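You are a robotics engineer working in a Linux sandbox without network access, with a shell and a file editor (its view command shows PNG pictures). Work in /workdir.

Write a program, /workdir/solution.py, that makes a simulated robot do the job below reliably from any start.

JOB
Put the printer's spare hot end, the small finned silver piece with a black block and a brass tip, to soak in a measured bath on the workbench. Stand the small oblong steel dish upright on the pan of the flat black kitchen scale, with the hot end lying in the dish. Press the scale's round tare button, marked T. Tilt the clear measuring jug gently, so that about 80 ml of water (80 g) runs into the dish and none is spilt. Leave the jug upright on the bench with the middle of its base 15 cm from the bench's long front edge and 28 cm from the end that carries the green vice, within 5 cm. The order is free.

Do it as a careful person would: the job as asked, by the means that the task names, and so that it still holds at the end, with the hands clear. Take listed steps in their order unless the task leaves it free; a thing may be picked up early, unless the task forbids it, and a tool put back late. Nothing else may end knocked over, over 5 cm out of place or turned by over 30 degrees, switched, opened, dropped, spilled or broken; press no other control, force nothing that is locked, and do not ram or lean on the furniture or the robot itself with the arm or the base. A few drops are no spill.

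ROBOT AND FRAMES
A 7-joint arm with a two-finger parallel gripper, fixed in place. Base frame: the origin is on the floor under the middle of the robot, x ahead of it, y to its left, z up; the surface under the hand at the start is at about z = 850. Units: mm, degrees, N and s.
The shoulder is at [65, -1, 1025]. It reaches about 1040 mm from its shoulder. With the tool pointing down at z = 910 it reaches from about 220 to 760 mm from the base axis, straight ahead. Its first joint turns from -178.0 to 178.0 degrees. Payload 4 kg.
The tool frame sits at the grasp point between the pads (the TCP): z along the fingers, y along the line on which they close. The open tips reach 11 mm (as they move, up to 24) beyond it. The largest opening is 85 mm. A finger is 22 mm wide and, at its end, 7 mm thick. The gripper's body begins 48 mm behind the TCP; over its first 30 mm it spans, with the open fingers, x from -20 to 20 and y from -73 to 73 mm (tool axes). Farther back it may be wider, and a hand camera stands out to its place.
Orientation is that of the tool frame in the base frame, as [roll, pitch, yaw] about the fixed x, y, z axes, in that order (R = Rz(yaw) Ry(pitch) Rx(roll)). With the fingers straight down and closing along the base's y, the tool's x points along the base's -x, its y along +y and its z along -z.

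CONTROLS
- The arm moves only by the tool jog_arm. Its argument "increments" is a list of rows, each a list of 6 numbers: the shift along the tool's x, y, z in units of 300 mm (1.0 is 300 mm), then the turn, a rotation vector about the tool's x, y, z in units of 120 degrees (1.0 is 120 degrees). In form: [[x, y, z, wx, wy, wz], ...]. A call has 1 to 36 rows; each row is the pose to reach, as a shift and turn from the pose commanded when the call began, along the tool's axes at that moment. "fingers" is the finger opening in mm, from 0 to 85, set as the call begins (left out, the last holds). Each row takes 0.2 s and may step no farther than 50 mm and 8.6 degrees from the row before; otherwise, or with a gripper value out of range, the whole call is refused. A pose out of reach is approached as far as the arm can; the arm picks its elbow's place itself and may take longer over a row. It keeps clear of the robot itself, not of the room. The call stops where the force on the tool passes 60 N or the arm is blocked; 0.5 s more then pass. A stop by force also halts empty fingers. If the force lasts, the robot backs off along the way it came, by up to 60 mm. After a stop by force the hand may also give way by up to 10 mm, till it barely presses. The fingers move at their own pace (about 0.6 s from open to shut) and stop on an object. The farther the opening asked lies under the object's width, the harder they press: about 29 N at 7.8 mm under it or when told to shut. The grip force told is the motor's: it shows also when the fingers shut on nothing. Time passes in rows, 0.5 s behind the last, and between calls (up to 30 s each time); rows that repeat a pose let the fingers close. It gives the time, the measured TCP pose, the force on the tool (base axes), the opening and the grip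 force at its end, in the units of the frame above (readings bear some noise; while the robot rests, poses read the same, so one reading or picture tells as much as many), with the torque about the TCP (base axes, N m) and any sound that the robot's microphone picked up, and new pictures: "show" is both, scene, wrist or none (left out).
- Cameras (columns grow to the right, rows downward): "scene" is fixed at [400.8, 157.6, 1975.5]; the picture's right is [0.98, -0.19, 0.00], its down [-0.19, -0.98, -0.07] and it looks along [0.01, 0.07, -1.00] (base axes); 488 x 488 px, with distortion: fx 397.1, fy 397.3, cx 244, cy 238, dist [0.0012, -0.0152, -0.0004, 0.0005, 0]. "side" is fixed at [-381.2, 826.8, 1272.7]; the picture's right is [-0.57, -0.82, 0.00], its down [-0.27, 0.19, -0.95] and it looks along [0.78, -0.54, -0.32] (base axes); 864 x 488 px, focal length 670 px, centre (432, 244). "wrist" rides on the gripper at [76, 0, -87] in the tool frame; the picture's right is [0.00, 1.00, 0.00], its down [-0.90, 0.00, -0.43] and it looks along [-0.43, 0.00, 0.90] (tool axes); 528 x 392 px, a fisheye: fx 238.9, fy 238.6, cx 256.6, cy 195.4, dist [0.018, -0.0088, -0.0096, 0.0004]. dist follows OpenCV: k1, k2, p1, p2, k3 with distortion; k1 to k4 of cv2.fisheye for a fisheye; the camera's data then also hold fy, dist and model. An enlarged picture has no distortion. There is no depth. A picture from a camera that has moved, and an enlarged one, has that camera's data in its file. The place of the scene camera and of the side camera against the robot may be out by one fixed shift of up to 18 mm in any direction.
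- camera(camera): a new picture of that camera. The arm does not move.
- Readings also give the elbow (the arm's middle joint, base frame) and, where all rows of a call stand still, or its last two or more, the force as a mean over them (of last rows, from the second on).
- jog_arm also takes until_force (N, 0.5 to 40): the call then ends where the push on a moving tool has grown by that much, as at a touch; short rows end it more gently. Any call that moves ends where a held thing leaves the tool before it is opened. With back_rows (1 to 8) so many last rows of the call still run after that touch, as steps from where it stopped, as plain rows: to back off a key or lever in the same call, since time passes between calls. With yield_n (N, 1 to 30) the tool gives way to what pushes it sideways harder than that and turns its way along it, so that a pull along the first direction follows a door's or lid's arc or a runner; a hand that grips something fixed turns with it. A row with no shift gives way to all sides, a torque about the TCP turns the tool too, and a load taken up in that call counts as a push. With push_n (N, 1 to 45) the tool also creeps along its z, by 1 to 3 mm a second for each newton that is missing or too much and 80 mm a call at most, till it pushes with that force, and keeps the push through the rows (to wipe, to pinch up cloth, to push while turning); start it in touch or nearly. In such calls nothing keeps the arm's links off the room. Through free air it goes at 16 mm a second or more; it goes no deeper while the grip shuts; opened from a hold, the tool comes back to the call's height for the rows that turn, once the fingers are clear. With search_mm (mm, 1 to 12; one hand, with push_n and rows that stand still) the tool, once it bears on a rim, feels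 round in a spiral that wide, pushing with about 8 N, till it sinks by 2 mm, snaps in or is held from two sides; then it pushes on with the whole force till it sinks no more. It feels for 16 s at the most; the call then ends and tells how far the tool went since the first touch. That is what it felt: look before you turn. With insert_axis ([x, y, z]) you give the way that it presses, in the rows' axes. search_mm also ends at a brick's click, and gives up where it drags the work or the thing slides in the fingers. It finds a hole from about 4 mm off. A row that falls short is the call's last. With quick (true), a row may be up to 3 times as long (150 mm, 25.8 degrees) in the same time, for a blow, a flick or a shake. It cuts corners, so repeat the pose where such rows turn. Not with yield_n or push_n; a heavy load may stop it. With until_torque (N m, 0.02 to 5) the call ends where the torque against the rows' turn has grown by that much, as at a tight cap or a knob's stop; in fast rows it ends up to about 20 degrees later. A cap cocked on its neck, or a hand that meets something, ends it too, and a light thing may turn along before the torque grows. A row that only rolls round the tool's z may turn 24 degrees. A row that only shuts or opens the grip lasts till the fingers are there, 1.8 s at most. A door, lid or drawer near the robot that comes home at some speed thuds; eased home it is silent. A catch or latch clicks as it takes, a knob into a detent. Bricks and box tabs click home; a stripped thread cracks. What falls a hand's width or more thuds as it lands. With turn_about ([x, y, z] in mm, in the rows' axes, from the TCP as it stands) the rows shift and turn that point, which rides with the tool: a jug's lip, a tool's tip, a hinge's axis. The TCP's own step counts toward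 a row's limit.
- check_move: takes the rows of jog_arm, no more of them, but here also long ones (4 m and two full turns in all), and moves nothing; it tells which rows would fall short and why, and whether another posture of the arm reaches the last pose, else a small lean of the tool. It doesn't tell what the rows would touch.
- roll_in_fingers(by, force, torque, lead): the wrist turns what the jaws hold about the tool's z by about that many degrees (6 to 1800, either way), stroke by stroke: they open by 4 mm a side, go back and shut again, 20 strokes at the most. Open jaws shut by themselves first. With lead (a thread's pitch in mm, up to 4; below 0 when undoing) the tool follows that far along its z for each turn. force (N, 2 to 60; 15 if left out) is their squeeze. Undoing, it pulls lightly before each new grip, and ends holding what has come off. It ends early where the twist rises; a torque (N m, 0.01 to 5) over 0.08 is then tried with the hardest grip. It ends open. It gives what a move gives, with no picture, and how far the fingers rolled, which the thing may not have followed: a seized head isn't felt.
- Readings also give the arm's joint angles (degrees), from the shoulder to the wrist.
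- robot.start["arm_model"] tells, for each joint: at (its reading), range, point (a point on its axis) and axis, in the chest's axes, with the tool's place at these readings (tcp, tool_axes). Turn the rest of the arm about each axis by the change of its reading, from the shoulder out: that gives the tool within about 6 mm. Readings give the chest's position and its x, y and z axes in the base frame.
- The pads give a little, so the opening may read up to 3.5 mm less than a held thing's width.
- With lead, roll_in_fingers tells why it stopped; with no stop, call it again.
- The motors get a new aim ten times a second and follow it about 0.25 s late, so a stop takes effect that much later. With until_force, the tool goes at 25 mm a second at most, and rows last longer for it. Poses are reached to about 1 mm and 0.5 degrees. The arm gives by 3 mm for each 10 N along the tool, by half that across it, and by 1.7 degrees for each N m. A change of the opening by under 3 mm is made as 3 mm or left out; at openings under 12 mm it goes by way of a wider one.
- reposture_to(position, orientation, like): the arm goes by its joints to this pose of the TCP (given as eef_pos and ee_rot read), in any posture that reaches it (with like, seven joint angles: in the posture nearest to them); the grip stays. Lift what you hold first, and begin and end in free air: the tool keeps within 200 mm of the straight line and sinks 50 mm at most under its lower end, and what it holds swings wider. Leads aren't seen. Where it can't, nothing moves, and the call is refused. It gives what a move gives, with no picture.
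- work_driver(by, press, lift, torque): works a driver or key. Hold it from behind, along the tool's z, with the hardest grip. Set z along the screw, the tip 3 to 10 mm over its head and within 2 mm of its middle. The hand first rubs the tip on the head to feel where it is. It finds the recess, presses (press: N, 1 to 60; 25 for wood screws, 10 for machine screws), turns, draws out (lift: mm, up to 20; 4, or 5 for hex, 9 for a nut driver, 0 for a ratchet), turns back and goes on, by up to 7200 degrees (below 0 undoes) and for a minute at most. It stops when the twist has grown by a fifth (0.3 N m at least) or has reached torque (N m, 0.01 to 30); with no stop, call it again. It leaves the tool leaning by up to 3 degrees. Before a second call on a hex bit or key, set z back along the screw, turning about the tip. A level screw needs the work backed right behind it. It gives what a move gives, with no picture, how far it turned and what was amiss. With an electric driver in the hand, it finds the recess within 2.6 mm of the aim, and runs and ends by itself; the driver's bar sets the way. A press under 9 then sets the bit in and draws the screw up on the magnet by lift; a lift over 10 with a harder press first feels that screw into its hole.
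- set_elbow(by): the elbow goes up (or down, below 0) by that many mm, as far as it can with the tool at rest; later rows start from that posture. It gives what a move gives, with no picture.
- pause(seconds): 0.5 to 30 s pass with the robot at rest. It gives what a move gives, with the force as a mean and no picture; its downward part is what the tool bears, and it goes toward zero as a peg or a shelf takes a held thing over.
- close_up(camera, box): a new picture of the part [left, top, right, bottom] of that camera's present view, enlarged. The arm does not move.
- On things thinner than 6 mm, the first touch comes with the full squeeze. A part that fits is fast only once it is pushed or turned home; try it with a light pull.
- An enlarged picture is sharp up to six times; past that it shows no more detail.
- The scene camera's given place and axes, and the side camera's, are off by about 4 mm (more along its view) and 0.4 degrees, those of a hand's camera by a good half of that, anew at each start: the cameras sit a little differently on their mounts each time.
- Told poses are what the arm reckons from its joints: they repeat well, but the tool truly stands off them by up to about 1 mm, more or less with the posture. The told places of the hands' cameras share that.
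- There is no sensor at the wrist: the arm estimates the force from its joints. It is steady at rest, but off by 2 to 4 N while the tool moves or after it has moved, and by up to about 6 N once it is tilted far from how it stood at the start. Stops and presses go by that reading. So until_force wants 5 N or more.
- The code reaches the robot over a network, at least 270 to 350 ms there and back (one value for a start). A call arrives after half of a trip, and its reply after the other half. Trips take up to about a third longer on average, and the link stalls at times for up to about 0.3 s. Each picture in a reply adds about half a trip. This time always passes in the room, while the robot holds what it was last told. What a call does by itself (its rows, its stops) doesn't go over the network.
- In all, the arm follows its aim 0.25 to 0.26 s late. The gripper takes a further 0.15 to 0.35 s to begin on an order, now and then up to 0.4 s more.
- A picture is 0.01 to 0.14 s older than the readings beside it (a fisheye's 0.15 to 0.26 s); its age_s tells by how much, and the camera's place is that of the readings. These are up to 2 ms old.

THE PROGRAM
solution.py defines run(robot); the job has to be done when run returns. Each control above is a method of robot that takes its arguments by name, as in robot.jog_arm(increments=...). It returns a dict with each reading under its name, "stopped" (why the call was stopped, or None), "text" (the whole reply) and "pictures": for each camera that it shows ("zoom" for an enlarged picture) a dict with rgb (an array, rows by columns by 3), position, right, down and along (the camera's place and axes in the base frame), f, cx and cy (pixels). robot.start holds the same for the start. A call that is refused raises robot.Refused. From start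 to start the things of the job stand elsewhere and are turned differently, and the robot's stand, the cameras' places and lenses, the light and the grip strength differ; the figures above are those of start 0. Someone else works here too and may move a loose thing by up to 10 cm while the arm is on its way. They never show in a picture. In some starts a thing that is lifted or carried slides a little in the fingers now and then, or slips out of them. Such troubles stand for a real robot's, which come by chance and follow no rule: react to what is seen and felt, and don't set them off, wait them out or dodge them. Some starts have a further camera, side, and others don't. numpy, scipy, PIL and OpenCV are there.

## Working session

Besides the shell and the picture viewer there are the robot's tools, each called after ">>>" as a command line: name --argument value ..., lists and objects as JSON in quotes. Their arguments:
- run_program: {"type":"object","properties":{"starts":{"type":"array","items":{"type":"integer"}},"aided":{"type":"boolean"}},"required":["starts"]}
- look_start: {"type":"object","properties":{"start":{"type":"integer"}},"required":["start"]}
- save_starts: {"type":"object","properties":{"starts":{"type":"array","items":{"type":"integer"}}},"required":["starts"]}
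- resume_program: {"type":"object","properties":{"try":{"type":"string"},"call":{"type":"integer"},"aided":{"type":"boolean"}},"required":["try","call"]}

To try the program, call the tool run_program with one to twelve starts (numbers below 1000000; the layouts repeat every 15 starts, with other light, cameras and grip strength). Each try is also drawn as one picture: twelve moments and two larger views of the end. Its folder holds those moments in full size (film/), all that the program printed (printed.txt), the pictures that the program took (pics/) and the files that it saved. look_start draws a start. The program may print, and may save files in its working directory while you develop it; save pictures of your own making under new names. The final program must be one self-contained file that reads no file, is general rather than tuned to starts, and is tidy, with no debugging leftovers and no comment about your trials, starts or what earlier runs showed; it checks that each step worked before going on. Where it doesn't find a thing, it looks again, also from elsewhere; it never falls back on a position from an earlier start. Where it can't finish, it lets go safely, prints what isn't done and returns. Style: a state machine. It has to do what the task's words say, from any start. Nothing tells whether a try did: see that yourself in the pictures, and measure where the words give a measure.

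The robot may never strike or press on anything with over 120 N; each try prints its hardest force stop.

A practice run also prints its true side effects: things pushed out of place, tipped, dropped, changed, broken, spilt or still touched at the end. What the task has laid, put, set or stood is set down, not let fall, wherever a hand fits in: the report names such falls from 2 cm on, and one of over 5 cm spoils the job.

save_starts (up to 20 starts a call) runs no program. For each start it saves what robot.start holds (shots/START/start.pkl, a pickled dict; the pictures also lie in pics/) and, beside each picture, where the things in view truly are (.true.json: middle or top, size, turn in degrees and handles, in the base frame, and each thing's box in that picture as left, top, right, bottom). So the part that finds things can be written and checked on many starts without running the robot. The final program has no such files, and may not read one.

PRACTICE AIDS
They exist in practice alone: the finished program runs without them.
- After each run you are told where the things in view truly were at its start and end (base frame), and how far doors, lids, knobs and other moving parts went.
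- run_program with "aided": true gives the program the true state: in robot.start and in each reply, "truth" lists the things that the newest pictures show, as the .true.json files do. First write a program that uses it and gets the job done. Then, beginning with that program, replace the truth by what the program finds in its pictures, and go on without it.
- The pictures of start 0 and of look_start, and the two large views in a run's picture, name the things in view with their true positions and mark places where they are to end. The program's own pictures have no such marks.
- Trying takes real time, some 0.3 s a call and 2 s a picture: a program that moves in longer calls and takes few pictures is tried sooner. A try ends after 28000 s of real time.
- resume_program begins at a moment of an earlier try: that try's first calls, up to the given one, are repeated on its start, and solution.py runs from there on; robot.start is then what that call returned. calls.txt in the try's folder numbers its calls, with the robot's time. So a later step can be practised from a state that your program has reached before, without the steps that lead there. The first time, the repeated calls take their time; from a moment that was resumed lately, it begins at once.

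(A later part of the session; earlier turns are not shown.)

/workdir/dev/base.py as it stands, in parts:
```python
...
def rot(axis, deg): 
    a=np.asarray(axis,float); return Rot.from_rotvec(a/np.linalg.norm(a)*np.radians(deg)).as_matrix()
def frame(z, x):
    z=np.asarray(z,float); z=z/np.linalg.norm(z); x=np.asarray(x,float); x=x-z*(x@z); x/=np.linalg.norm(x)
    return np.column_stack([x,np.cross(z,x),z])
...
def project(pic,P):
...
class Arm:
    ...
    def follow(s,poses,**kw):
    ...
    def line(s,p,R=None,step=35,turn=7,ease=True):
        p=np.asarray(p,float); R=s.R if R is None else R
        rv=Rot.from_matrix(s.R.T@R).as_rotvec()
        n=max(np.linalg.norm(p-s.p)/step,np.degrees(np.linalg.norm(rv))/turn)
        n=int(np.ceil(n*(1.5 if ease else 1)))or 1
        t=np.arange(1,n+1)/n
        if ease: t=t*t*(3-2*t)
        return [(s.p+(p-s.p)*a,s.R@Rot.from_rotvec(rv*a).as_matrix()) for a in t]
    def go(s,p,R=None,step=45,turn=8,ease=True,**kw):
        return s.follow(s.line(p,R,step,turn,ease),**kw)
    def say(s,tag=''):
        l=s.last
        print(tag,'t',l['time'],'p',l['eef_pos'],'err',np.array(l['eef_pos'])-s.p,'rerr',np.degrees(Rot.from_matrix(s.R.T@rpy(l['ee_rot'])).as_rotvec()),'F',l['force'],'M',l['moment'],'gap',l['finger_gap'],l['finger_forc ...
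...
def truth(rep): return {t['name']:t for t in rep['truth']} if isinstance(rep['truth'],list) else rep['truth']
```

>>> run_program --starts '[2,5,6,8,9,15]' --aided true

```text
start 2: the program ran to its end; ended at 1 s after 2 calls; force stops 0; side effects: none; picture: runs/003_start2/film.png
truly, at the start (base frame, mm): spare hot end middle [605.0, 237.0, 861.0], turned -155.0 degrees; steel dish middle [693.0, 304.0, 864.0], turned -139.0 degrees; kitchen scale tare button middle [277.0, 529.0, 869.0], slid to -0.0 (shut 0.0, open 2.0); measuring jug middle [757.0, 191.0, 922.0], turned -45.0 degrees; workbench top [474.0, 347.0, 850.0], turned -135.0 degrees; kitchen scale pan top [312.0, 641.0, 868.0], turned -45.0 degrees; nail brush middle [523.0, 297.0, 867.0], turned -53.0 degrees; blue circuit board middle [470.0, 414.0, 858.0], turned -125.0 degrees; green battery cell middle [585.0, 362.0, 859.0], turned -130.0 degrees; green circuit board middle [417.0, 467.0, 858.0], turned -135.0 degrees; small bolt middle [332.0, 455.0, 854.0], turned -115.0 degrees; purple battery cell middle [620.0, 327.0, 859.0], turned -142.0 degrees; small bolt middle [344.0, 492.0, 854.0], turned -5.0 degrees; solder wire dispenser middle [564.0, 419.0, 858.0], turned -132.0 degrees; small bolt middle [656.0, 151.0, 854.0], turned 65.0 degrees; cordless soldering iron middle [615.0, 559.0, 1029.0], turned -135.0 degrees
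truly, at the end (base frame, mm): spare hot end middle [605.0, 237.0, 861.0], turned -155.0 degrees; steel dish middle [693.0, 304.0, 864.0], turned -139.0 degrees; kitchen scale tare button middle [277.0, 529.0, 869.0], slid to -0.0 (shut 0.0, open 2.0); measuring jug middle [757.0, 191.0, 922.0], turned -45.0 degrees; workbench top [474.0, 347.0, 850.0], turned -135.0 degrees; kitchen scale pan top [312.0, 641.0, 868.0], turned -45.0 degrees; nail brush middle [523.0, 297.0, 867.0], turned -53.0 degrees; blue circuit board middle [470.0, 414.0, 858.0], turned -125.0 degrees; green battery cell middle [585.0, 362.0, 859.0], turned -130.0 degrees; green circuit board middle [417.0, 467.0, 858.0], turned -135.0 degrees; small bolt middle [332.0, 455.0, 854.0], turned -115.0 degrees; purple battery cell middle [620.0, 327.0, 859.0], turned -142.0 degrees; small bolt middle [344.0, 492.0, 854.0], turned -5.0 degrees; solder wire dispenser middle [564.0, 419.0, 858.0], turned -132.0 degrees; small bolt middle [656.0, 151.0, 854.0], turned 65.0 degrees; cordless soldering iron middle [615.0, 559.0, 1029.0], turned -135.0 degrees
truly, parts that move: kitchen scale tare button slides from 0 (shut) to 2 (open) mm: -0 at the start, -0 to -0 on the way, -0 at the end

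start 5: the program ran to its end; ended at 1 s after 2 calls; force stops 0; side effects: none; picture: runs/003_start5/film.png
truly, at the start (base frame, mm): spare hot end middle [501.0, 273.0, 861.0], turned -60.0 degrees; steel dish middle [587.0, 340.0, 864.0], turned -139.0 degrees; kitchen scale tare button middle [171.0, 564.0, 869.0], slid to -0.0 (shut 0.0, open 2.0); measuring jug middle [650.0, 226.0, 922.0], turned -45.0 degrees; workbench top [368.0, 382.0, 850.0], turned -135.0 degrees; kitchen scale pan top [206.0, 677.0, 868.0], turned -45.0 degrees; green circuit board middle [311.0, 502.0, 858.0], turned -135.0 degrees; blue circuit board middle [364.0, 449.0, 858.0], turned -125.0 degrees
truly, at the end (base frame, mm): spare hot end middle [501.0, 273.0, 861.0], turned -60.0 degrees; steel dish middle [587.0, 340.0, 864.0], turned -139.0 degrees; kitchen scale tare button middle [171.0, 564.0, 869.0], slid to -0.0 (shut 0.0, open 2.0); measuring jug middle [650.0, 226.0, 922.0], turned -45.0 degrees; workbench top [368.0, 382.0, 850.0], turned -135.0 degrees; kitchen scale pan top [206.0, 677.0, 868.0], turned -45.0 degrees; green circuit board middle [311.0, 502.0, 858.0], turned -135.0 degrees; blue circuit board middle [364.0, 449.0, 858.0], turned -125.0 degrees
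truly, parts that move: kitchen scale tare button slides from 0 (shut) to 2 (open) mm: -0 at the start, -0 to -0 on the way, -0 at the end

start 6: the program ran to its end; ended at 1 s after 2 calls; force stops 0; side effects: none; picture: runs/003_start6/film.png
truly, at the start (base frame, mm): spare hot end middle [597.0, 267.0, 861.0], turned -105.0 degrees; steel dish middle [452.0, 233.0, 864.0], turned 146.0 degrees; kitchen scale tare button middle [242.0, 564.0, 869.0], slid to -0.0 (shut 0.0, open 2.0); measuring jug middle [721.0, 226.0, 922.0], turned -45.0 degrees; workbench top [438.0, 382.0, 850.0], turned -135.0 degrees; kitchen scale pan top [276.0, 677.0, 868.0], turned -45.0 degrees; nail brush middle [488.0, 332.0, 867.0], turned -53.0 degrees; small bolt middle [621.0, 187.0, 854.0], turned 65.0 degrees
truly, at the end (base frame, mm): spare hot end middle [597.0, 267.0, 861.0], turned -105.0 degrees; steel dish middle [452.0, 233.0, 864.0], turned 146.0 degrees; kitchen scale tare button middle [242.0, 564.0, 869.0], slid to -0.0 (shut 0.0, open 2.0); measuring jug middle [721.0, 226.0, 922.0], turned -45.0 degrees; workbench top [438.0, 382.0, 850.0], turned -135.0 degrees; kitchen scale pan top [276.0, 677.0, 868.0], turned -45.0 degrees; nail brush middle [488.0, 332.0, 867.0], turned -53.0 degrees; small bolt middle [621.0, 187.0, 854.0], turned 65.0 degrees
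truly, parts that move: kitchen scale tare button slides from 0 (shut) to 2 (open) mm: -0 at the start, -0 to -0 on the way, -0 at the end

start 8: the program ran to its end; ended at 1 s after 2 calls; force stops 0; side effects: none; picture: runs/003_start8/film.png
truly, at the start (base frame, mm): spare hot end middle [599.0, 203.0, 861.0], turned 35.0 degrees; steel dish middle [513.0, 106.0, 864.0], turned -128.0 degrees; kitchen scale tare button middle [242.0, 494.0, 869.0], slid to -0.0 (shut 0.0, open 2.0); measuring jug middle [721.0, 156.0, 922.0], turned -45.0 degrees; workbench top [438.0, 311.0, 850.0], turned -135.0 degrees; kitchen scale pan top [276.0, 606.0, 868.0], turned -45.0 degrees; green circuit board middle [382.0, 431.0, 858.0], turned -135.0 degrees; kitchen scale middle [264.0, 593.0, 859.0], turned -45.0 degrees; blue circuit board middle [435.0, 378.0, 858.0], turned -125.0 degrees
truly, at the end (base frame, mm): spare hot end middle [599.0, 203.0, 861.0], turned 35.0 degrees; steel dish middle [513.0, 106.0, 864.0], turned -128.0 degrees; kitchen scale tare button middle [242.0, 494.0, 869.0], slid to -0.0 (shut 0.0, open 2.0); measuring jug middle [721.0, 156.0, 922.0], turned -45.0 degrees; workbench top [438.0, 311.0, 850.0], turned -135.0 degrees; kitchen scale pan top [276.0, 606.0, 868.0], turned -45.0 degrees; green circuit board middle [382.0, 431.0, 858.0], turned -135.0 degrees; kitchen scale middle [264.0, 593.0, 859.0], turned -45.0 degrees; blue circuit board middle [435.0, 378.0, 858.0], turned -125.0 degrees
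truly, parts that move: kitchen scale tare button slides from 0 (shut) to 2 (open) mm: -0 at the start, -0 to -0 on the way, -0 at the end

start 9: the program ran to its end; ended at 1 s after 2 calls; force stops 0; side effects: none; picture: runs/003_start9/film.png
truly, at the start (base frame, mm): spare hot end middle [597.0, 197.0, 861.0], turned -105.0 degrees; steel dish middle [468.0, 134.0, 864.0], turned 122.0 degrees; kitchen scale tare button middle [242.0, 494.0, 869.0], slid to -0.0 (shut 0.0, open 2.0); measuring jug middle [721.0, 156.0, 922.0], turned -45.0 degrees; workbench top [438.0, 311.0, 850.0], turned -135.0 degrees; kitchen scale pan top [276.0, 606.0, 868.0], turned -45.0 degrees; printed gear middle [707.0, 35.0, 854.0], turned -135.0 degrees; nail brush middle [488.0, 262.0, 867.0], turned -53.0 degrees; felt applicator middle [799.0, 21.0, 872.0], turned -125.0 degrees; sponge middle [816.0, -63.0, 866.0]
truly, at the end (base frame, mm): spare hot end middle [597.0, 197.0, 861.0], turned -105.0 degrees; steel dish middle [468.0, 134.0, 864.0], turned 122.0 degrees; kitchen scale tare button middle [242.0, 494.0, 869.0], slid to -0.0 (shut 0.0, open 2.0); measuring jug middle [721.0, 156.0, 922.0], turned -45.0 degrees; workbench top [438.0, 311.0, 850.0], turned -135.0 degrees; kitchen scale pan top [276.0, 606.0, 868.0], turned -45.0 degrees; small bolt middle [620.0, 116.0, 854.0], turned 65.0 degrees; printed gear middle [707.0, 35.0, 854.0], turned -135.0 degrees; nail brush middle [488.0, 262.0, 867.0], turned -53.0 degrees; felt applicator middle [799.0, 21.0, 872.0], turned -125.0 degrees; sponge middle [816.0, -63.0, 866.0]
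truly, parts that move: kitchen scale tare button slides from 0 (shut) to 2 (open) mm: -0 at the start, -0 to -0 on the way, -0 at the end

start 15: the program ran to its end; ended at 1 s after 2 calls; force stops 0; side effects: none; picture: runs/003_start15/film.png
truly, at the start (base frame, mm): spare hot end middle [525.0, 240.0, 861.0], turned -136.0 degrees; steel dish middle [622.0, 304.0, 864.0], turned -139.0 degrees; kitchen scale tare button middle [206.0, 529.0, 869.0], slid to -0.0 (shut 0.0, open 2.0); measuring jug middle [686.0, 191.0, 922.0], turned -45.0 degrees; workbench top [403.0, 347.0, 850.0], turned -135.0 degrees; kitchen scale pan top [241.0, 641.0, 868.0], turned -45.0 degrees; green circuit board middle [346.0, 467.0, 858.0], turned -135.0 degrees; blue circuit board middle [399.0, 414.0, 858.0], turned -125.0 degrees; kitchen scale middle [228.0, 629.0, 859.0], turned -45.0 degrees; nail brush middle [452.0, 297.0, 867.0], turned -53.0 degrees
truly, at the end (base frame, mm): spare hot end middle [525.0, 240.0, 861.0], turned -136.0 degrees; steel dish middle [622.0, 304.0, 864.0], turned -139.0 degrees; kitchen scale tare button middle [206.0, 529.0, 869.0], slid to -0.0 (shut 0.0, open 2.0); measuring jug middle [686.0, 191.0, 922.0], turned -45.0 degrees; workbench top [403.0, 347.0, 850.0], turned -135.0 degrees; kitchen scale pan top [241.0, 641.0, 868.0], turned -45.0 degrees; green circuit board middle [346.0, 467.0, 858.0], turned -135.0 degrees; blue circuit board middle [399.0, 414.0, 858.0], turned -125.0 degrees; kitchen scale middle [228.0, 629.0, 859.0], turned -45.0 degrees; nail brush middle [452.0, 297.0, 867.0], turned -53.0 degrees
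truly, parts that move: kitchen scale tare button slides from 0 (shut) to 2 (open) mm: -0 at the start, -0 to -0 on the way, -0 at the end
```

```bash
cd /workdir; cat > dev/mont.py <<'E'
import sys,glob
from PIL import Image, ImageDraw
# mont.py out cols cell files...
out,cols,cell=sys.argv[1],int(sys.argv[2]),int(sys.argv[3]); fs=sys.argv[4:]
ims=[]
for f in fs:
    a=Image.open(f).convert('RGB'); k=cell/a.size[0]; a=a.resize((cell,int(a.size[1]*k)),Image.LANCZOS); ImageDraw.Draw(a).text((3,3),'/'.join(f.split('/')[-3:]).replace('pics/',''),fill=(255,0,255)); ims.append(a)
h=max(a.size[1] for a in ims); im=Image.new('RGB',(cell*cols,h*((len(ims)+cols-1)//cols)))
for i,a in enumerate(ims): im.paste(a,(cell*(i%cols),h*(i//cols)))
im.save(out)
E
python3 dev/mont.py dev/m0.png 2 864 runs/003_start{2,5,6,8,9,15}/pics/001_zoom.png; python3 dev/mont.py dev/m1.png 3 488 runs/003_start{2,5,6,8,9,15}/pics/002_zoom.png
```

```text
(no output)
```

View /workdir/dev/m0.png

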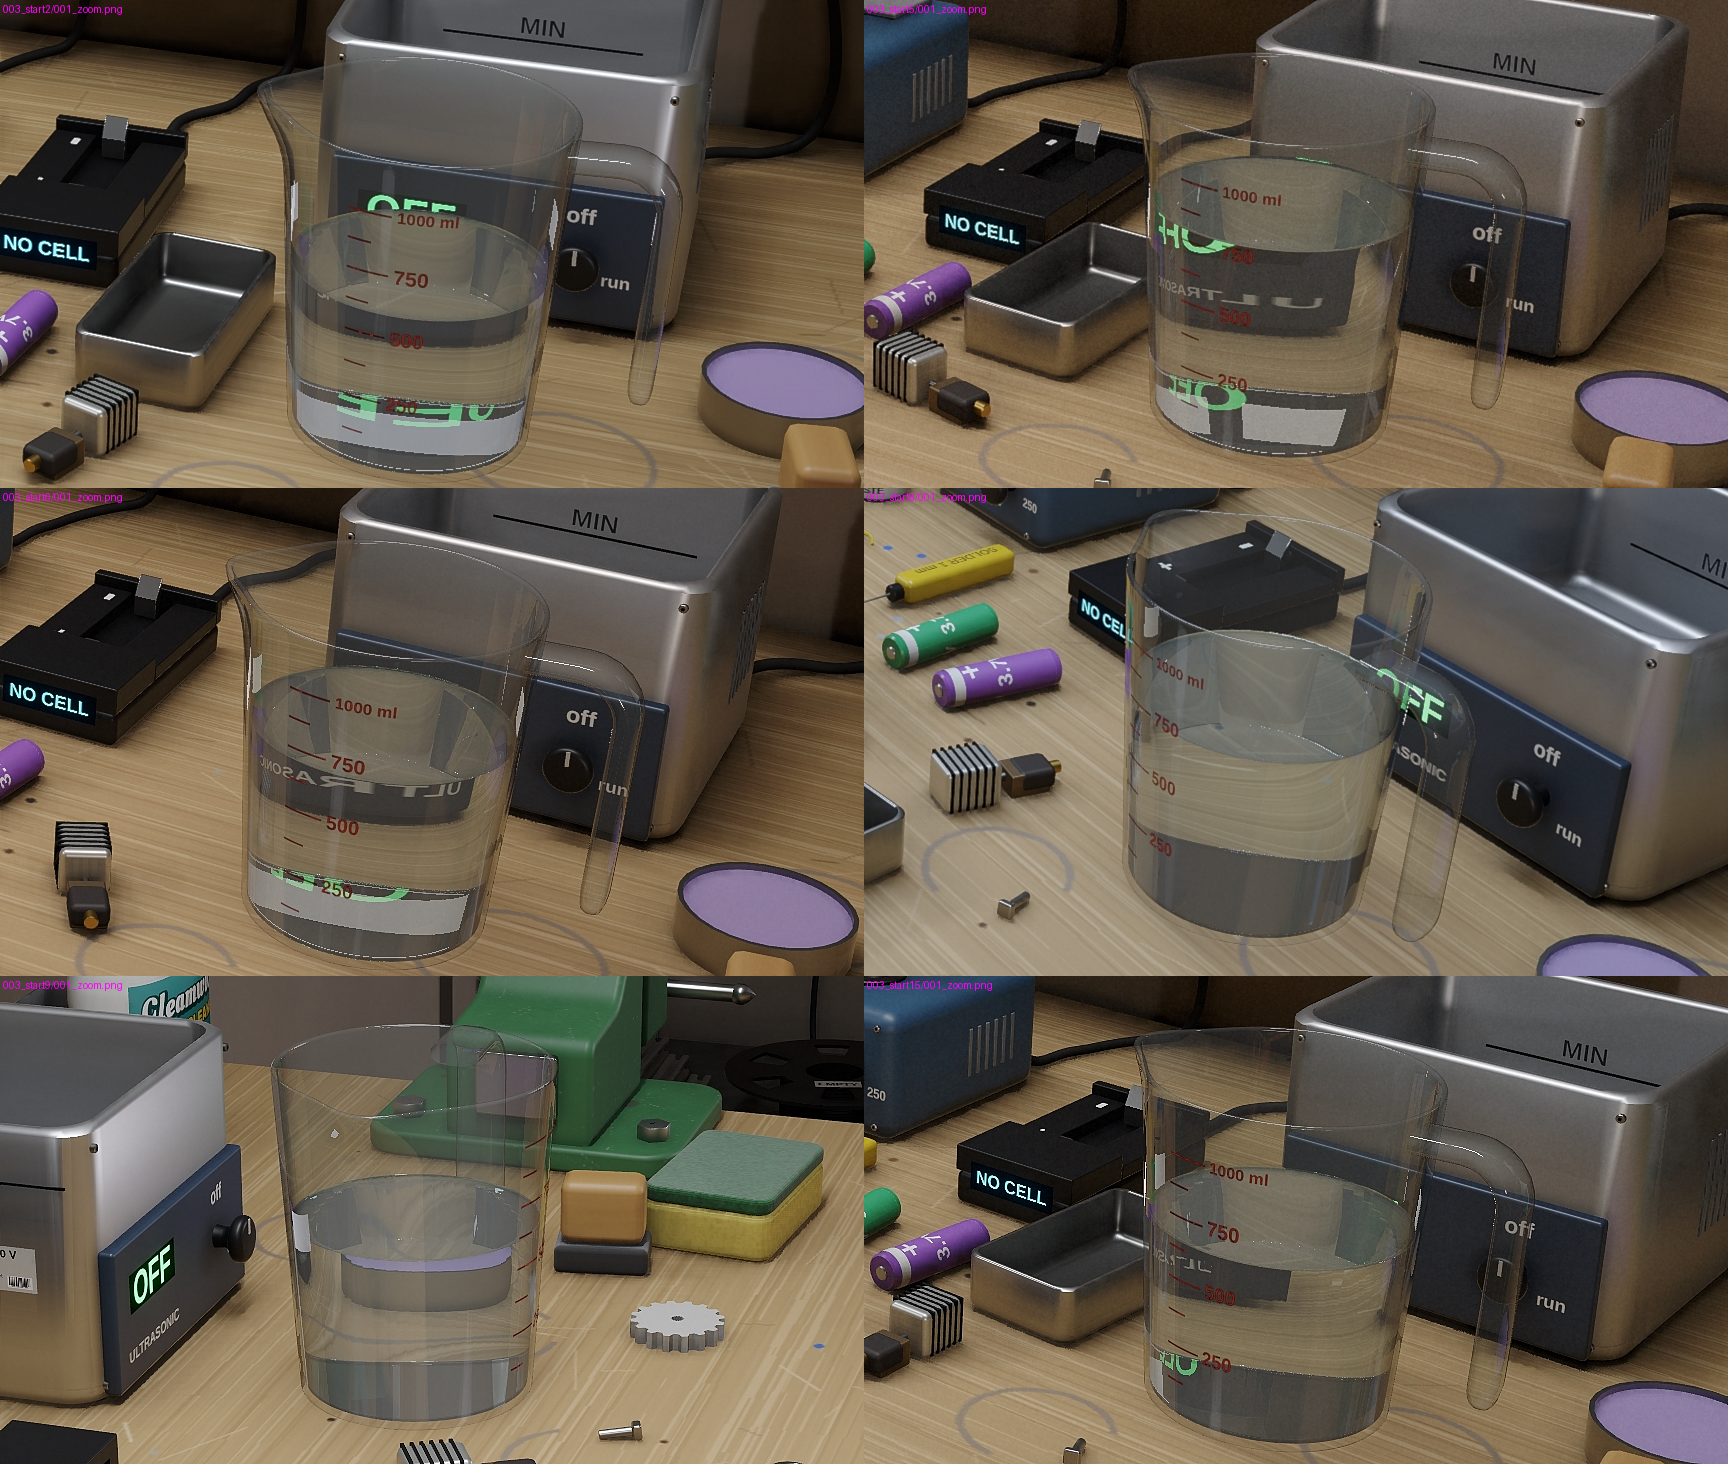

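View /workdir/dev/m1.png

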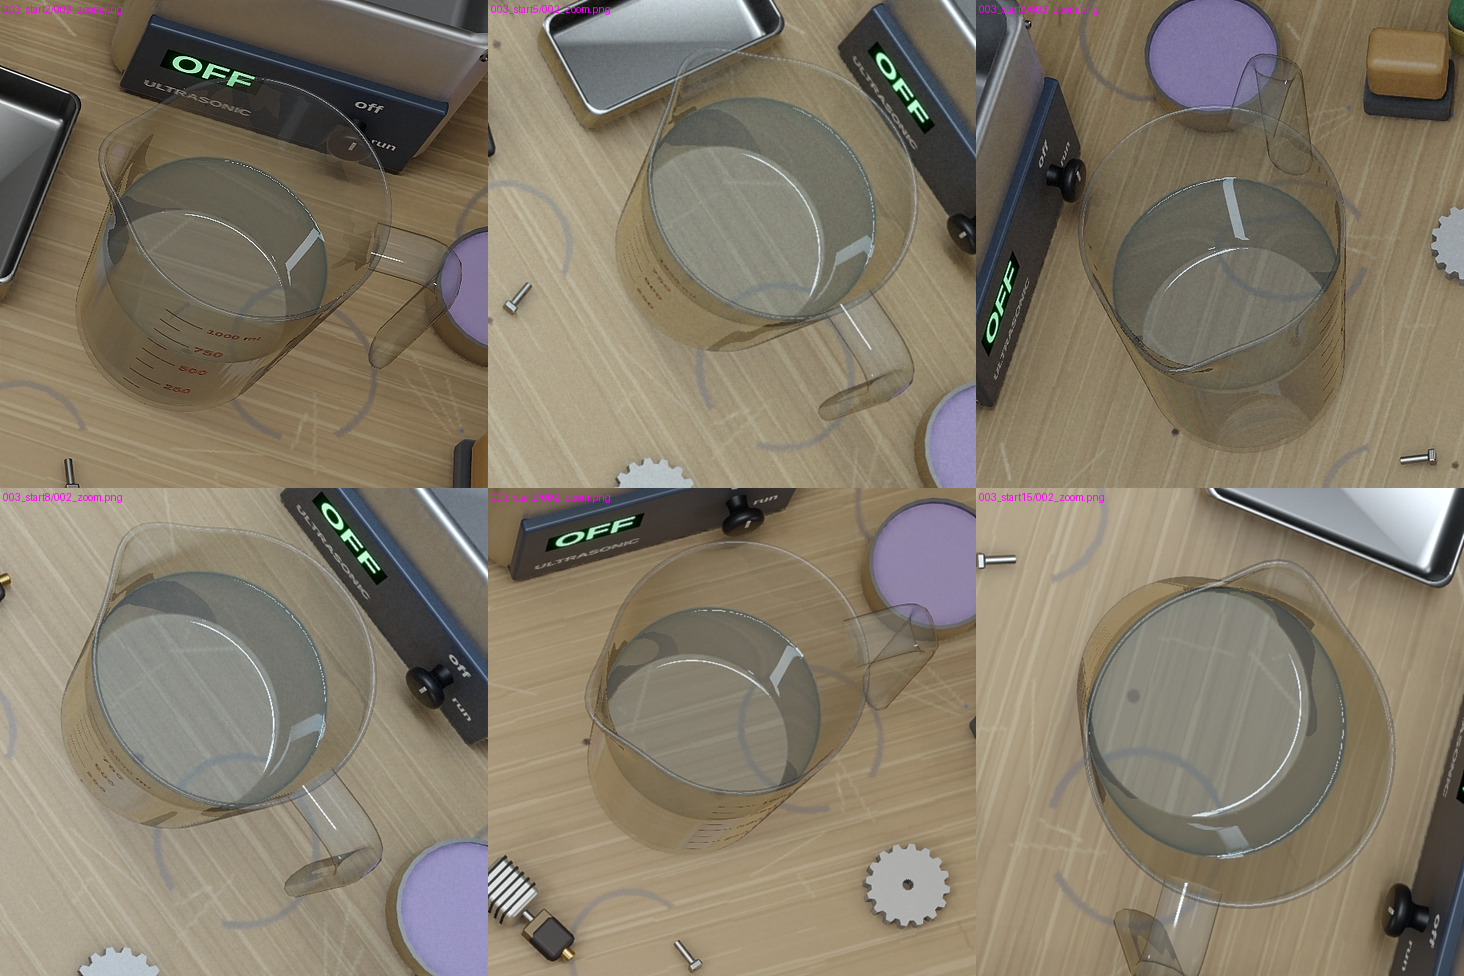

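```bash
cd /workdir; cat > dev/util.py <<'E'
import json,glob,pickle,sys
sys.path.insert(0,'/workdir/dev')
from base import *
from PIL import Image
def load(f):
    p=json.load(open(f[:-4]+'.json')); p={k:(np.array(v) if isinstance(v,list) else v) for k,v in p.items()}
    p['rgb']=np.array(Image.open(f).convert('RGB')); return p
def things(s):
    th={}
    for f in glob.glob(f'/workdir/shots/{s}/pics/*.true.json'):
        for t in json.load(open(f))['things']: th[t['name']]=t
    return th
def rays(pic,px):
    px=np.asarray(px,float); a=(px[...,0]-pic['cx'])/pic['f']; b=(px[...,1]-pic['cy'])/pic.get('fy',pic['f'])
    return a[...,None]*pic['right']+b[...,None]*pic['down']+pic['along']
def hit(pic,px,n,c):
    d=rays(pic,px); t=(c-pic['position']@n)/(d@n); return pic['position']+d*t[...,None]
E
cat > dev/j1.py <<'E'
from util import *
out=[]
for s in [2,6,15]:
    p=load(f'/workdir/runs/003_start{s}/pics/001_zoom.png'); c=np.array(things(s)['measuring jug']['centre']); c[2]=850
    xs=np.arange(-100,100,0.25); zs=np.arange(160,-10,-0.25)
    G=c+xs[None,:,None]*U+zs[:,None,None]*Z
    m=project(p,G).astype(np.float32); im=cv2.remap(p['rgb'],m[...,0],m[...,1],cv2.INTER_CUBIC)
    im=np.clip(im*1.5,0,255).astype(np.uint8)
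    for x in range(-100,100,10): cv2.line(im,((x+100)*4,0),((x+100)*4,8 if x%50 else 680),(0,255,255),1)
    for z in range(0,160,10): cv2.line(im,(0,(160-z)*4),(8 if z%50 else 800,(160-z)*4),(0,255,255),1)
    out.append(im)
Image.fromarray(np.hstack(out)).save('/workdir/dev/m0.png')
E
cd dev; python3 j1.py
```

```text
(no output)
```

View /workdir/dev/m0.png

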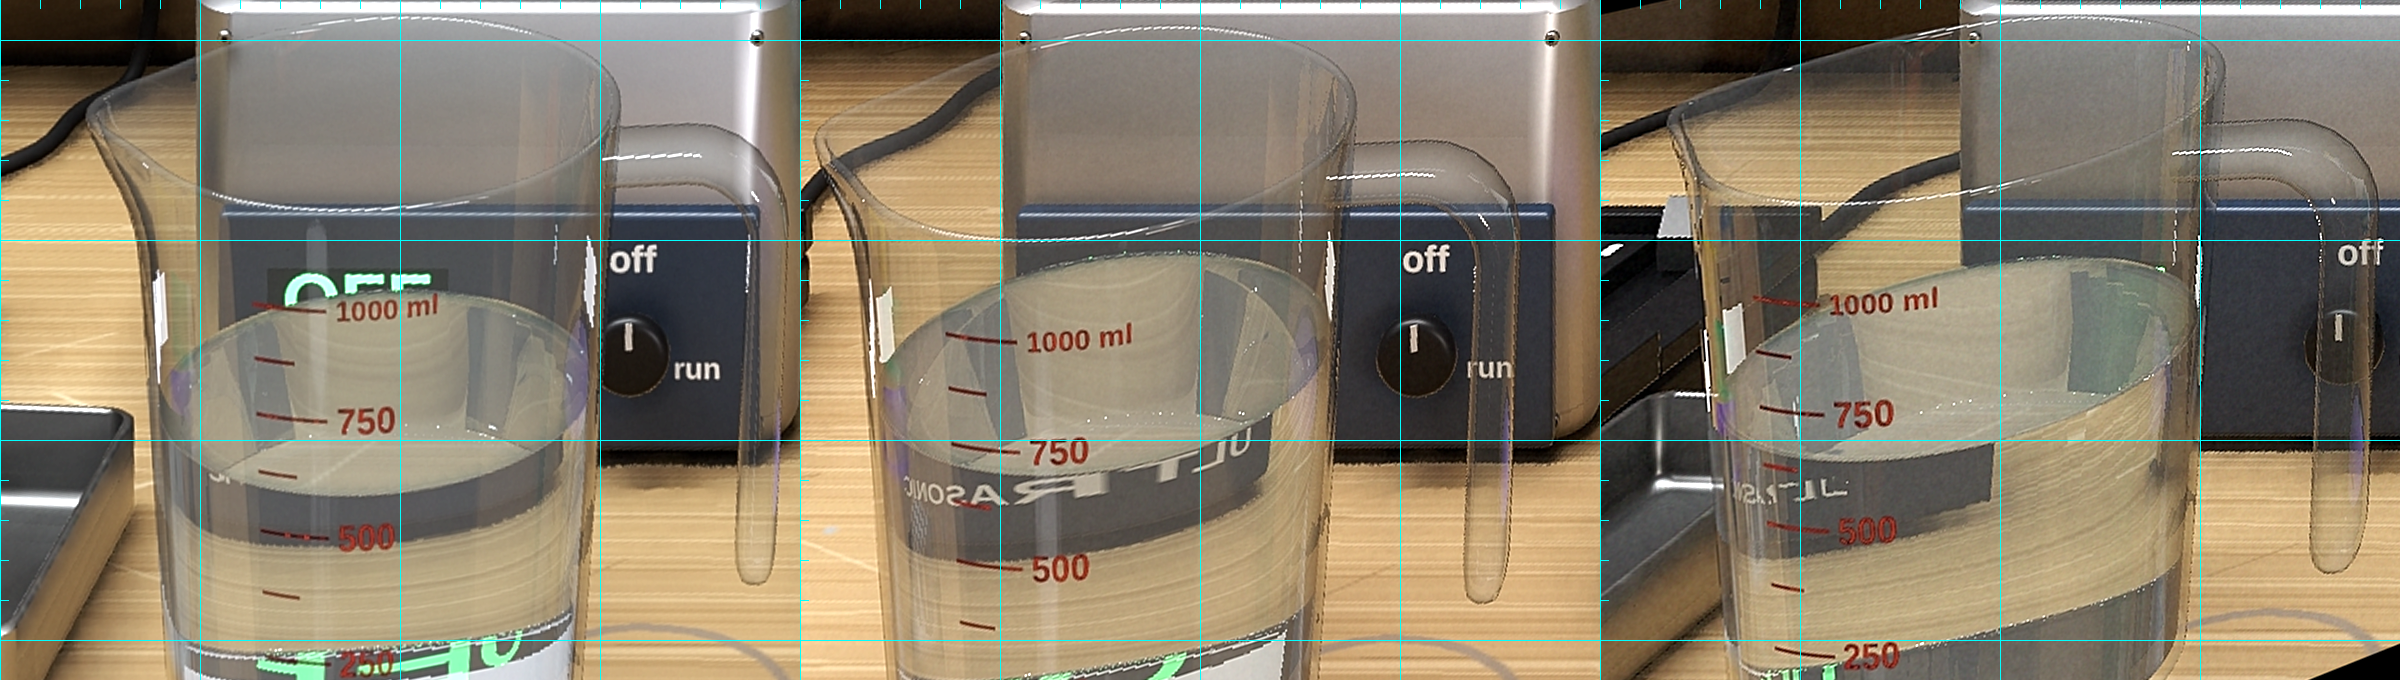

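```bash
cd /workdir; cat > dev/kin.py <<'E'
class Kin:
    def __init__(s,start):
        m=start['arm_model']; s.at=np.array(m['at']); s.lo,s.hi=np.array(m['range']).T
        A=np.array(start['chest axes']).T; o=np.array(start['chest position'])
        s.pt=np.array(m['point'])@A.T+o; s.ax=np.array(m['axis'])@A.T; s.ax/=np.linalg.norm(s.ax,axis=1)[:,None]
        s.tcp=A@np.array(m['tcp'])+o; s.R0=Rot.from_matrix(A@np.array(m['tool_axes']).T).as_matrix()
    def fk(s,q):
        Rs=Rot.from_rotvec(s.ax*np.radians(q-s.at)[:,None]).as_matrix()
        R=np.eye(3); t=np.zeros(3); pts=[]; axs=[]
        for i in range(7):
            pts.append(R@s.pt[i]+t); axs.append(R@s.ax[i])
            t=t+R@(s.pt[i]-Rs[i]@s.pt[i]); R=R@Rs[i]
        return R@s.tcp+t,R@s.R0,np.array(pts),np.array(axs)
    def ik(s,p,R,q,pref=None,it=60):
        q=np.array(q,float)
        for k in range(it):
            pc,Rc,pts,axs=s.fk(q)
            e=np.r_[(p-pc)/300,Rot.from_matrix(R@Rc.T).as_rotvec()]
            J=np.vstack([np.cross(axs,pc-pts).T/300,axs.T])
            Ji=J.T@np.linalg.inv(J@J.T+1e-3*np.eye(6)); d=Ji@e
            if pref is not None and k<it-15: d+=(np.eye(7)-Ji@J)@np.radians(pref-q)*0.3
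            elif np.abs(e).max()<5e-4: break
            d=np.degrees(d); d*=min(1,15/(np.abs(d).max()+1e-9)); q=np.clip(q+d,s.lo,s.hi)
        return q,np.linalg.norm(e)*300
E
cat > dev/k1.py <<'E'
from util import *
exec(open('kin.py').read())
for s in [1,2,3,8]:
    st=pickle.load(open(f'/workdir/shots/{s}/start.pkl','rb')); K=Kin(st); T=things(s)
    h=np.array(T['measuring jug']['handles'][0]); q0=np.array(st['joint angles']); pan=np.array(T['kitchen scale pan']['top'])
    axis=np.array(T['measuring jug']['centre'])-13.5*U; axis[2]=850
    print('start',s)
    def tr(name,p,R):
        best=None
        for q7 in (-120,0,120):
          for q5 in (-90,0,90):
            az=-np.degrees(np.arctan2(p[1],p[0]))
            q,e=K.ik(p,R,[-az,45,0,70,q5,40,q7],pref=np.array([-az,45,0,70,0,0,0]))
            c=e*10+abs(q[2])+0.1*abs(q[4])+0.1*abs(q[6])
            if best is None or c<best[0]: best=(c,q,e)
        _,q,e=best; pts=K.fk(q)[2]
        print('  ',name,'err %.0f'%e,q.round(),'elb',pts[3].round(),'wr',pts[5].round())
    for pitch in (0,20,40):
      for sg in (1,-1):
        z=V*np.cos(np.radians(pitch))-Z*np.sin(np.radians(pitch)); R=frame(z,sg*Z)
        tr(f'C pitch {pitch} cam {sg}',h+20*Z,R)
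        for pd in (0,):
          Rj=rot(V,-50); lip=axis-73*U+143*Z
          tr(f'   pour',pan+20*U+60*Z+Rj@(h+20*Z-lip),Rj@R)
    tr('A',h+25*Z,frame(-Z,U))
E
cd dev; python3 k1.py
```

```text
start 1
   C pitch 0 cam 1 err 0 [-17.  59. -15. 108.  56. -71.  -4.] elb [ 401. -110. 1246.] wr [488. -49. 950.]
      pour err 0 [104.  45.  29. 127. -38. -68.  41.] elb [  -7.  294. 1319.] wr [ 101.  346. 1028.]
   C pitch 0 cam -1 err 0 [ -27.   63.  -31.  108. -121.   60.    4.] elb [ 388. -177. 1219.] wr [488. -49. 950.]
      pour err 0 [ 99.  44.  22. 126. 141.  72.  46.] elb [  21.  290. 1327.] wr [ 101.  346. 1028.]
   C pitch 20 cam 1 err 0 [-15.  45. -16. 107.  64. -45. -22.] elb [ 344.  -83. 1324.] wr [ 501.  -36. 1056.]
      pour err 0 [ 93.  36.   4. 112. 108.  62. -98.] elb [  50.  250. 1363.] wr [  56.  416. 1096.]
   C pitch 20 cam -1 err 0 [ -16.   45.  -18.  107. -116.   43.  -21.] elb [ 344.  -90. 1322.] wr [ 501.  -36. 1056.]
      pour err 0 [ 83.  37. -11. 111. -70. -70. -95.] elb [  98.  251. 1360.] wr [  57.  416. 1096.]
   C pitch 40 cam 1 err 0 [ 11.  37.  16.  97.  94. -42. -68.] elb [ 310.   42. 1360.] wr [ 539.    2. 1149.]
      pour err 0 [ 80.  40. -18.  90. -96. -77. 111.] elb [ 110.  265. 1348.] wr [  44.  504. 1156.]
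   C pitch 40 cam -1 err 0 [  8.  36.  11.  97.  96. -39. 111.] elb [ 310.   28. 1362.] wr [ 539.    2. 1149.]
      pour err 0 [ 84.  39. -12.  91. -98. -73. -68.] elb [  93.  263. 1351.] wr [  44.  504. 1156.]
   A err 0 [ 16.  57.   8.  30.  -6.  93. -58.] elb [ 402.   95. 1251.] wr [ 707.  170. 1264.]
start 2
   C pitch 0 cam 1 err 0 [-14.  63.  -8.  85.  62. -67. -24.] elb [ 424.  -93. 1214.] wr [594. -85. 950.]
      pour err 0 [ 81.  44.  23. 128. -19. -75.  39.] elb [ 111.  289. 1327.] wr [ 206.  308. 1028.]
   C pitch 0 cam -1 err 0 [ 17.  72.  48.  86.  32. -96. 129.] elb [ 447.  108. 1150.] wr [594. -85. 950.]
      pour err 0 [ 77.  43.  18. 127. 160.  76.  42.] elb [ 128.  280. 1331.] wr [ 206.  309. 1028.]
   C pitch 20 cam 1 err 0 [ -7.  52.   1.  83.  76. -51. -47.] elb [ 390.  -45. 1282.] wr [ 607.  -72. 1056.]
      pour err 0 [ 66.  36. -13. 116. 125.  64. -99.] elb [ 166.  220. 1367.] wr [ 161.  379. 1096.]
   C pitch 20 cam -1 err 0 [  7.  54.  25.  84.  67. -65. 128.] elb [ 401.   34. 1269.] wr [ 608.  -72. 1056.]
      pour err 0 [ 62.  36. -18. 116. -54. -67. -98.] elb [ 181.  217. 1364.] wr [ 162.  379. 1096.]
   C pitch 40 cam 1 err 0 [ 12.  51.  32.  72.  96. -56. -83.] elb [ 381.   64. 1289.] wr [ 645.  -34. 1149.]
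      pour err 0 [ 71.  36. -12.  97. -90. -63. 111.] elb [ 145.  233. 1365.] wr [ 149.  467. 1156.]
   C pitch 40 cam -1 err 0 [ -8.  49. -10.  71. -53.  36. -93.] elb [ 372.  -52. 1303.] wr [ 645.  -34. 1149.]
      pour err 0 [ 71.  36. -12.  97. -90. -63. -69.] elb [ 144.  233. 1365.] wr [ 149.  467. 1156.]
   A err 317 [  8.  90.   9.   2. -11. 117. -61.] elb [ 477.   52. 1026.] wr [ 788.   99. 1016.]
start 3
   C pitch 0 cam 1 err 0 [-13.  61. -12.  94.  58. -67. -15.] elb [ 418.  -88. 1228.] wr [559. -49. 950.]
      pour err 0 [ 91.  45.  27. 124. -27. -69.  40.] elb [  60.  301. 1319.] wr [ 171.  345. 1028.]
   C pitch 0 cam -1 err 0 [ -29.   69.  -40.   93. -114.   48.   -3.] elb [ 400. -195. 1178.] wr [559. -49. 950.]
      pour err 0 [ 87.  44.  20. 124. 152.  71.  44.] elb [  83.  294. 1325.] wr [ 171.  346. 1028.]
   C pitch 20 cam 1 err 0 [ -9.  49.  -7.  92.  71. -45. -36.] elb [ 374.  -53. 1299.] wr [ 572.  -36. 1056.]
      pour err 0 [ 78.  37.  -4. 110. 118.  61. -98.] elb [ 118.  247. 1361.] wr [ 127.  416. 1096.]
   C pitch 20 cam -1 err 0 [ -23.   54.  -32.   92. -103.   30.  -29.] elb [ 370. -137. 1274.] wr [ 572.  -36. 1056.]
      pour err 0 [ 70.  38. -15. 110. -61. -67. -95.] elb [ 153.  242. 1356.] wr [ 127.  416. 1096.]
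   C pitch 40 cam 1 err 0 [ 15.  46.  27.  81.  95. -50. -79.] elb [ 354.   73. 1317.] wr [ 610.    2. 1149.]
      pour err 0 [ 74.  40. -16.  90. -92. -69. 114.] elb [ 140.  257. 1348.] wr [ 114.  504. 1156.]
   C pitch 40 cam -1 err 0 [ -6.  45. -11.  81. -58.  30. -89.] elb [ 353.  -38. 1325.] wr [ 610.    2. 1149.]
      pour err 0 [ 75.  40. -14.  90. -93. -68. -66.] elb [ 133.  258. 1349.] wr [ 114.  504. 1156.]
   A err 241 [ 12.  85.   7.   2.  -8. 117. -62.] elb [ 471.   80. 1062.] wr [ 778.  150. 1079.]
start 8
   C pitch 0 cam 1 err 0 [-19.  62.  -9.  91.  65. -70. -21.] elb [ 408. -125. 1226.] wr [ 559. -120.  950.]
      pour err 0 [ 84.  43.  23. 136. -22. -81.  37.] elb [  93.  285. 1333.] wr [ 171.  274. 1028.]
   C pitch 0 cam -1 err 0 [  10.   68.   41.   92.   40. -100.  136.] elb [ 446.   65. 1178.] wr [ 559. -120.  950.]
      pour err 0 [ 80.  42.  16. 136. 158.  83.  41.] elb [ 115.  276. 1338.] wr [ 170.  274. 1028.]
   C pitch 20 cam 1 err 0 [-12.  50.  -0.  90.  78. -54. -42.] elb [ 373.  -72. 1297.] wr [ 572. -107. 1056.]
      pour err 0 [  69.   33.  -14.  124.  123.   69. -103.] elb [ 148.  209. 1379.] wr [ 126.  344. 1096.]
   C pitch 20 cam -1 err 0 [  0.  51.  21.  91.  70. -66. 134.] elb [ 388.   -3. 1288.] wr [ 572. -107. 1056.]
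      pour err 0 [ 88.  32.  12. 124. 124.  57.  68.] elb [  73.  223. 1382.] wr [ 126.  344. 1097.]
   C pitch 40 cam 1 err 0 [  8.  46.  28.  80.  97. -56. -76.] elb [ 364.   36. 1314.] wr [ 610.  -69. 1149.]
      pour err 0 [ 75.  32. -11. 105. -91. -65. 106.] elb [ 123.  214. 1382.] wr [ 114.  433. 1156.]
   C pitch 40 cam -1 err 0 [-14.  45. -12.  79. -56.  36. -86.] elb [ 348.  -78. 1322.] wr [ 610.  -69. 1149.]
      pour err 0 [ 76.  32. -10. 105. -92. -64. -74.] elb [ 119.  214. 1382.] wr [ 114.  433. 1156.]
   A err 200 [  7.  82.   6.   2.  -7. 117. -55.] elb [ 474.   43. 1083.] wr [ 784.   86. 1116.]
```

```bash
cd /workdir; cat > dev/e3.py <<'E'
def jugsay(a,tag):
    r=a.r.camera(camera='scene'); t=truth(r).get('measuring jug')
    if t is None:
        r=a.r.camera(camera='side'); t=truth(r).get('measuring jug')
    print('  JUG',tag,t); return t
def repost(a,K,p,R,like):
    q,e=K.ik(p,R,like,pref=np.array(like,float)); print('ik',q,e)
    a.last=a.r.reposture_to(position=[float(x) for x in p],orientation=[float(x) for x in Rot.from_matrix(R).as_euler('xyz',degrees=True)],like=[float(x) for x in q]); a.p,a.R=np.array(p),R
    a.say('repost'); print(a.last['text'])
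def run(robot):
    a=Arm(robot); K=Kin(robot.start); T=truth(robot.start)
    t=T['measuring jug']
    first=True
    for pitch,zg in [(25,958),(5,950),(45,950)]:
        h=np.array(t['handles'][0]); h[2]=zg; h=h+U
        z=V*np.cos(np.radians(pitch))-Z*np.sin(np.radians(pitch)); R=frame(z,Z)
        if first: repost(a,K,h-100*z+60*Z,R,[-15,45,-16,107,64,-45,-22]); first=False
        a.go(h-70*z,R,fingers=36,show='wrist'); a.say('pre')
        a.go(h-4*z,R,step=15,show='wrist'); a.say('in')
        a.follow([(a.p,a.R)]*5,fingers=0,show='wrist'); a.say('grip'); jugsay(a,'grip')
        p0=a.p.copy()
        a.go(a.p+60*Z,step=8,show='wrist'); a.say('lift'); jugsay(a,'lift')
        a.last=robot.pause(seconds=8); a.say('wait'); t=jugsay(a,'wait'); robot.camera(camera='side')
        if t['tilt']<10:
            a.go(a.p+30*Z,rot(V,-20)@R,step=8,turn=3,show='wrist'); a.say('tilt'); jugsay(a,'tilt')
            a.go(a.p-30*Z,R,step=8,turn=3); a.say('back'); jugsay(a,'back')
        a.go(p0,step=8); a.say('down')
        a.follow([(a.p,a.R)]*5,fingers=36); a.go(a.p-70*z,step=15); t=jugsay(a,'free')
E
cat dev/base.py dev/kin.py dev/e3.py > solution.py
```

```text
(no output)
```

>>> run_program --starts '[5]' --aided true

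```text
start 5: the program ran to its end; ended at 102 s after 40 calls; force stops 0; side effects: none; picture: runs/004_start5/film.png
truly, at the start (base frame, mm): spare hot end middle [501.0, 273.0, 861.0], turned -60.0 degrees; steel dish middle [587.0, 340.0, 864.0], turned -139.0 degrees; kitchen scale tare button middle [171.0, 564.0, 869.0], slid to -0.0 (shut 0.0, open 2.0); measuring jug middle [650.0, 226.0, 922.0], turned -45.0 degrees; workbench top [368.0, 382.0, 850.0], turned -135.0 degrees; kitchen scale pan top [206.0, 677.0, 868.0], turned -45.0 degrees; green circuit board middle [311.0, 502.0, 858.0], turned -135.0 degrees; blue circuit board middle [364.0, 449.0, 858.0], turned -125.0 degrees
truly, at the end (base frame, mm): spare hot end middle [501.0, 273.0, 861.0], turned -60.0 degrees; steel dish middle [587.0, 340.0, 864.0], turned -139.0 degrees; kitchen scale tare button middle [171.0, 564.0, 869.0], slid to -0.0 (shut 0.0, open 2.0); measuring jug middle [680.0, 257.0, 922.0], turned -47.0 degrees; workbench top [368.0, 382.0, 850.0], turned -135.0 degrees; kitchen scale pan top [206.0, 677.0, 868.0], turned -45.0 degrees; felt applicator middle [728.0, 92.0, 872.0], turned -125.0 degrees; printed gear middle [636.0, 106.0, 854.0], turned -135.0 degrees; bed glue tin middle [788.0, 173.0, 860.0], turned -135.0 degrees; bath dial middle [752.0, 272.0, 887.0], turned to 0.0 degrees (shut 0.0, open 120.0); small bolt middle [550.0, 187.0, 854.0], turned 65.0 degrees; sponge middle [745.0, 7.0, 866.0]; ultrasonic bath middle [790.0, 366.0, 912.0], turned -135.0 degrees; purple battery cell middle [514.0, 362.0, 859.0], turned -142.0 degrees; spray bottle trigger middle [971.0, 245.0, 1075.0], turned to -0.0 degrees (shut 0.0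, open 20.0); vice jaw middle [955.0, -21.0, 920.0], slid to -0.0 (shut 0.0, open 80.0)
truly, parts that move: kitchen scale tare button slides from 0 (shut) to 2 (open) mm: -0 at the start, -0 to -0 on the way, -0 at the end; bath dial turns from 0 (shut) to 120 (open) degrees: 0 at the start, 0 to 0 on the way, 0 at the end; spray bottle trigger turns from 0 (shut) to 20 (open) degrees: -0 at the start, -0 to -0 on the way, -0 at the end; vice jaw slides from 0 (shut) to 80 (open) mm: -0 at the start, -0 to -0 on the way, -0 at the end
q [-16.6, 54.2, -14.6, 108.8, 57.0, -65.2, -9.9] elb [384.1, -102.0, 1272.1] None
  JUG free {'name': 'measuring jug', 'centre': [648.0, 230.0, 922.0], 'size': [173.0, 120.0, 145.0], 'yaw': -43.0, 'tilt': 0, 'foot_top_z': [850.0, 995.0], 'handles': [[707.0, 175.0, 930.0]]}
pre t 73.7 p [673.3, 139.5, 999.9] err [0.59 0.21 0.4 ] rerr [ 0.13 -0.2   0.07] F [-0.3, -0.9, -1.2] M [0.22, -0.14, -0.05] gap 36.3 0.0 q [1.8, 28.2, 5.5, 95.9, 118.7, -39.5, -88.7] elb [260.1, 1.0, 1395.1] None
in t 76.2 p [706.9, 170.0, 953.7] err [ 1.19 -2.29  0.87] rerr [0.36 0.1  0.14] F [0.1, -4.4, 1.0] M [0.27, 0.14, 0.23] gap 36.1 0.1 q [3.6, 35.7, 3.3, 92.3, 114.1, -34.7, -85.5] elb [306.0, 10.0, 1366.1] None
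grip t 78.6 p [704.8, 175.1, 953.7] err [-0.91  2.81  0.87] rerr [ 0.84 -0.1  -0.14] F [-1.6, -0.3, 2.0] M [0.36, 0.32, 0.25] gap 9.9 22.9 q [4.0, 35.7, 3.3, 92.2, 114.4, -35.0, -85.8] elb [306.1, 12.0, 1365.9] None
  JUG grip {'name': 'measuring jug', 'centre': [659.0, 243.0, 922.0], 'size': [173.0, 120.0, 145.0], 'yaw': -41.0, 'tilt': 0, 'foot_top_z': [850.0, 995.0], 'handles': [[719.0, 191.0, 930.0]]}
lift t 82.6 p [705.3, 171.3, 1013.7] err [-0.41 -0.99  0.87] rerr [ 0.3 -0.  -0. ] F [0.0, -1.3, -7.3] M [-0.09, 0.0, 0.04] gap 11.7 22.7 q [7.2, 31.0, 8.5, 88.2, 121.7, -41.0, -96.8] elb [277.2, 22.0, 1384.9] None
  JUG lift {'name': 'measuring jug', 'centre': [690.0, 239.0, 943.0], 'size': [173.0, 120.0, 145.0], 'yaw': -60.0, 'tilt': 30, 'foot_top_z': [828.0, 1058.0], 'handles': [[726.0, 181.0, 986.0]]}
wait t 92.3 p [705.1, 171.4, 1013.7] err [-0.61 -0.89  0.87] rerr [ 0.3 -0.  -0. ] F [0.6, -2.4, -5.5] M [-0.04, -0.09, 0.01] gap 11.7 22.9 q [7.1, 31.0, 8.5, 88.2, 121.6, -40.9, -96.7] elb [277.2, 22.0, 1384.9] None
  JUG wait {'name': 'measuring jug', 'centre': [690.0, 239.0, 943.0], 'size': [173.0, 120.0, 145.0], 'yaw': -60.0, 'tilt': 30, 'foot_top_z': [828.0, 1058.0], 'handles': [[726.0, 181.0, 986.0]]}
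STOP stopped in row 12: the held thing left the tool; the commanded pose is now the measured one
down t 96.5 p [705.6, 173.4, 953.2] err [0. 0. 0.] rerr [0. 0. 0.] F [-0.2, -0.6, 0.6] M [0.12, 0.25, 0.19] gap 0.0 18.4 q [4.8, 35.5, 4.4, 92.7, 113.3, -34.5, -85.0] elb [305.0, 15.1, 1367.1] stopped in row 12: the held thing left the tool; the commanded pose is now the measured one
  JUG free {'name': 'measuring jug', 'centre': [680.0, 257.0, 922.0], 'size': [173.0, 120.0, 145.0], 'yaw': -47.0, 'tilt': 0, 'foot_top_z': [850.0, 995.0], 'handles': [[734.0, 198.0, 930.0]]}
```

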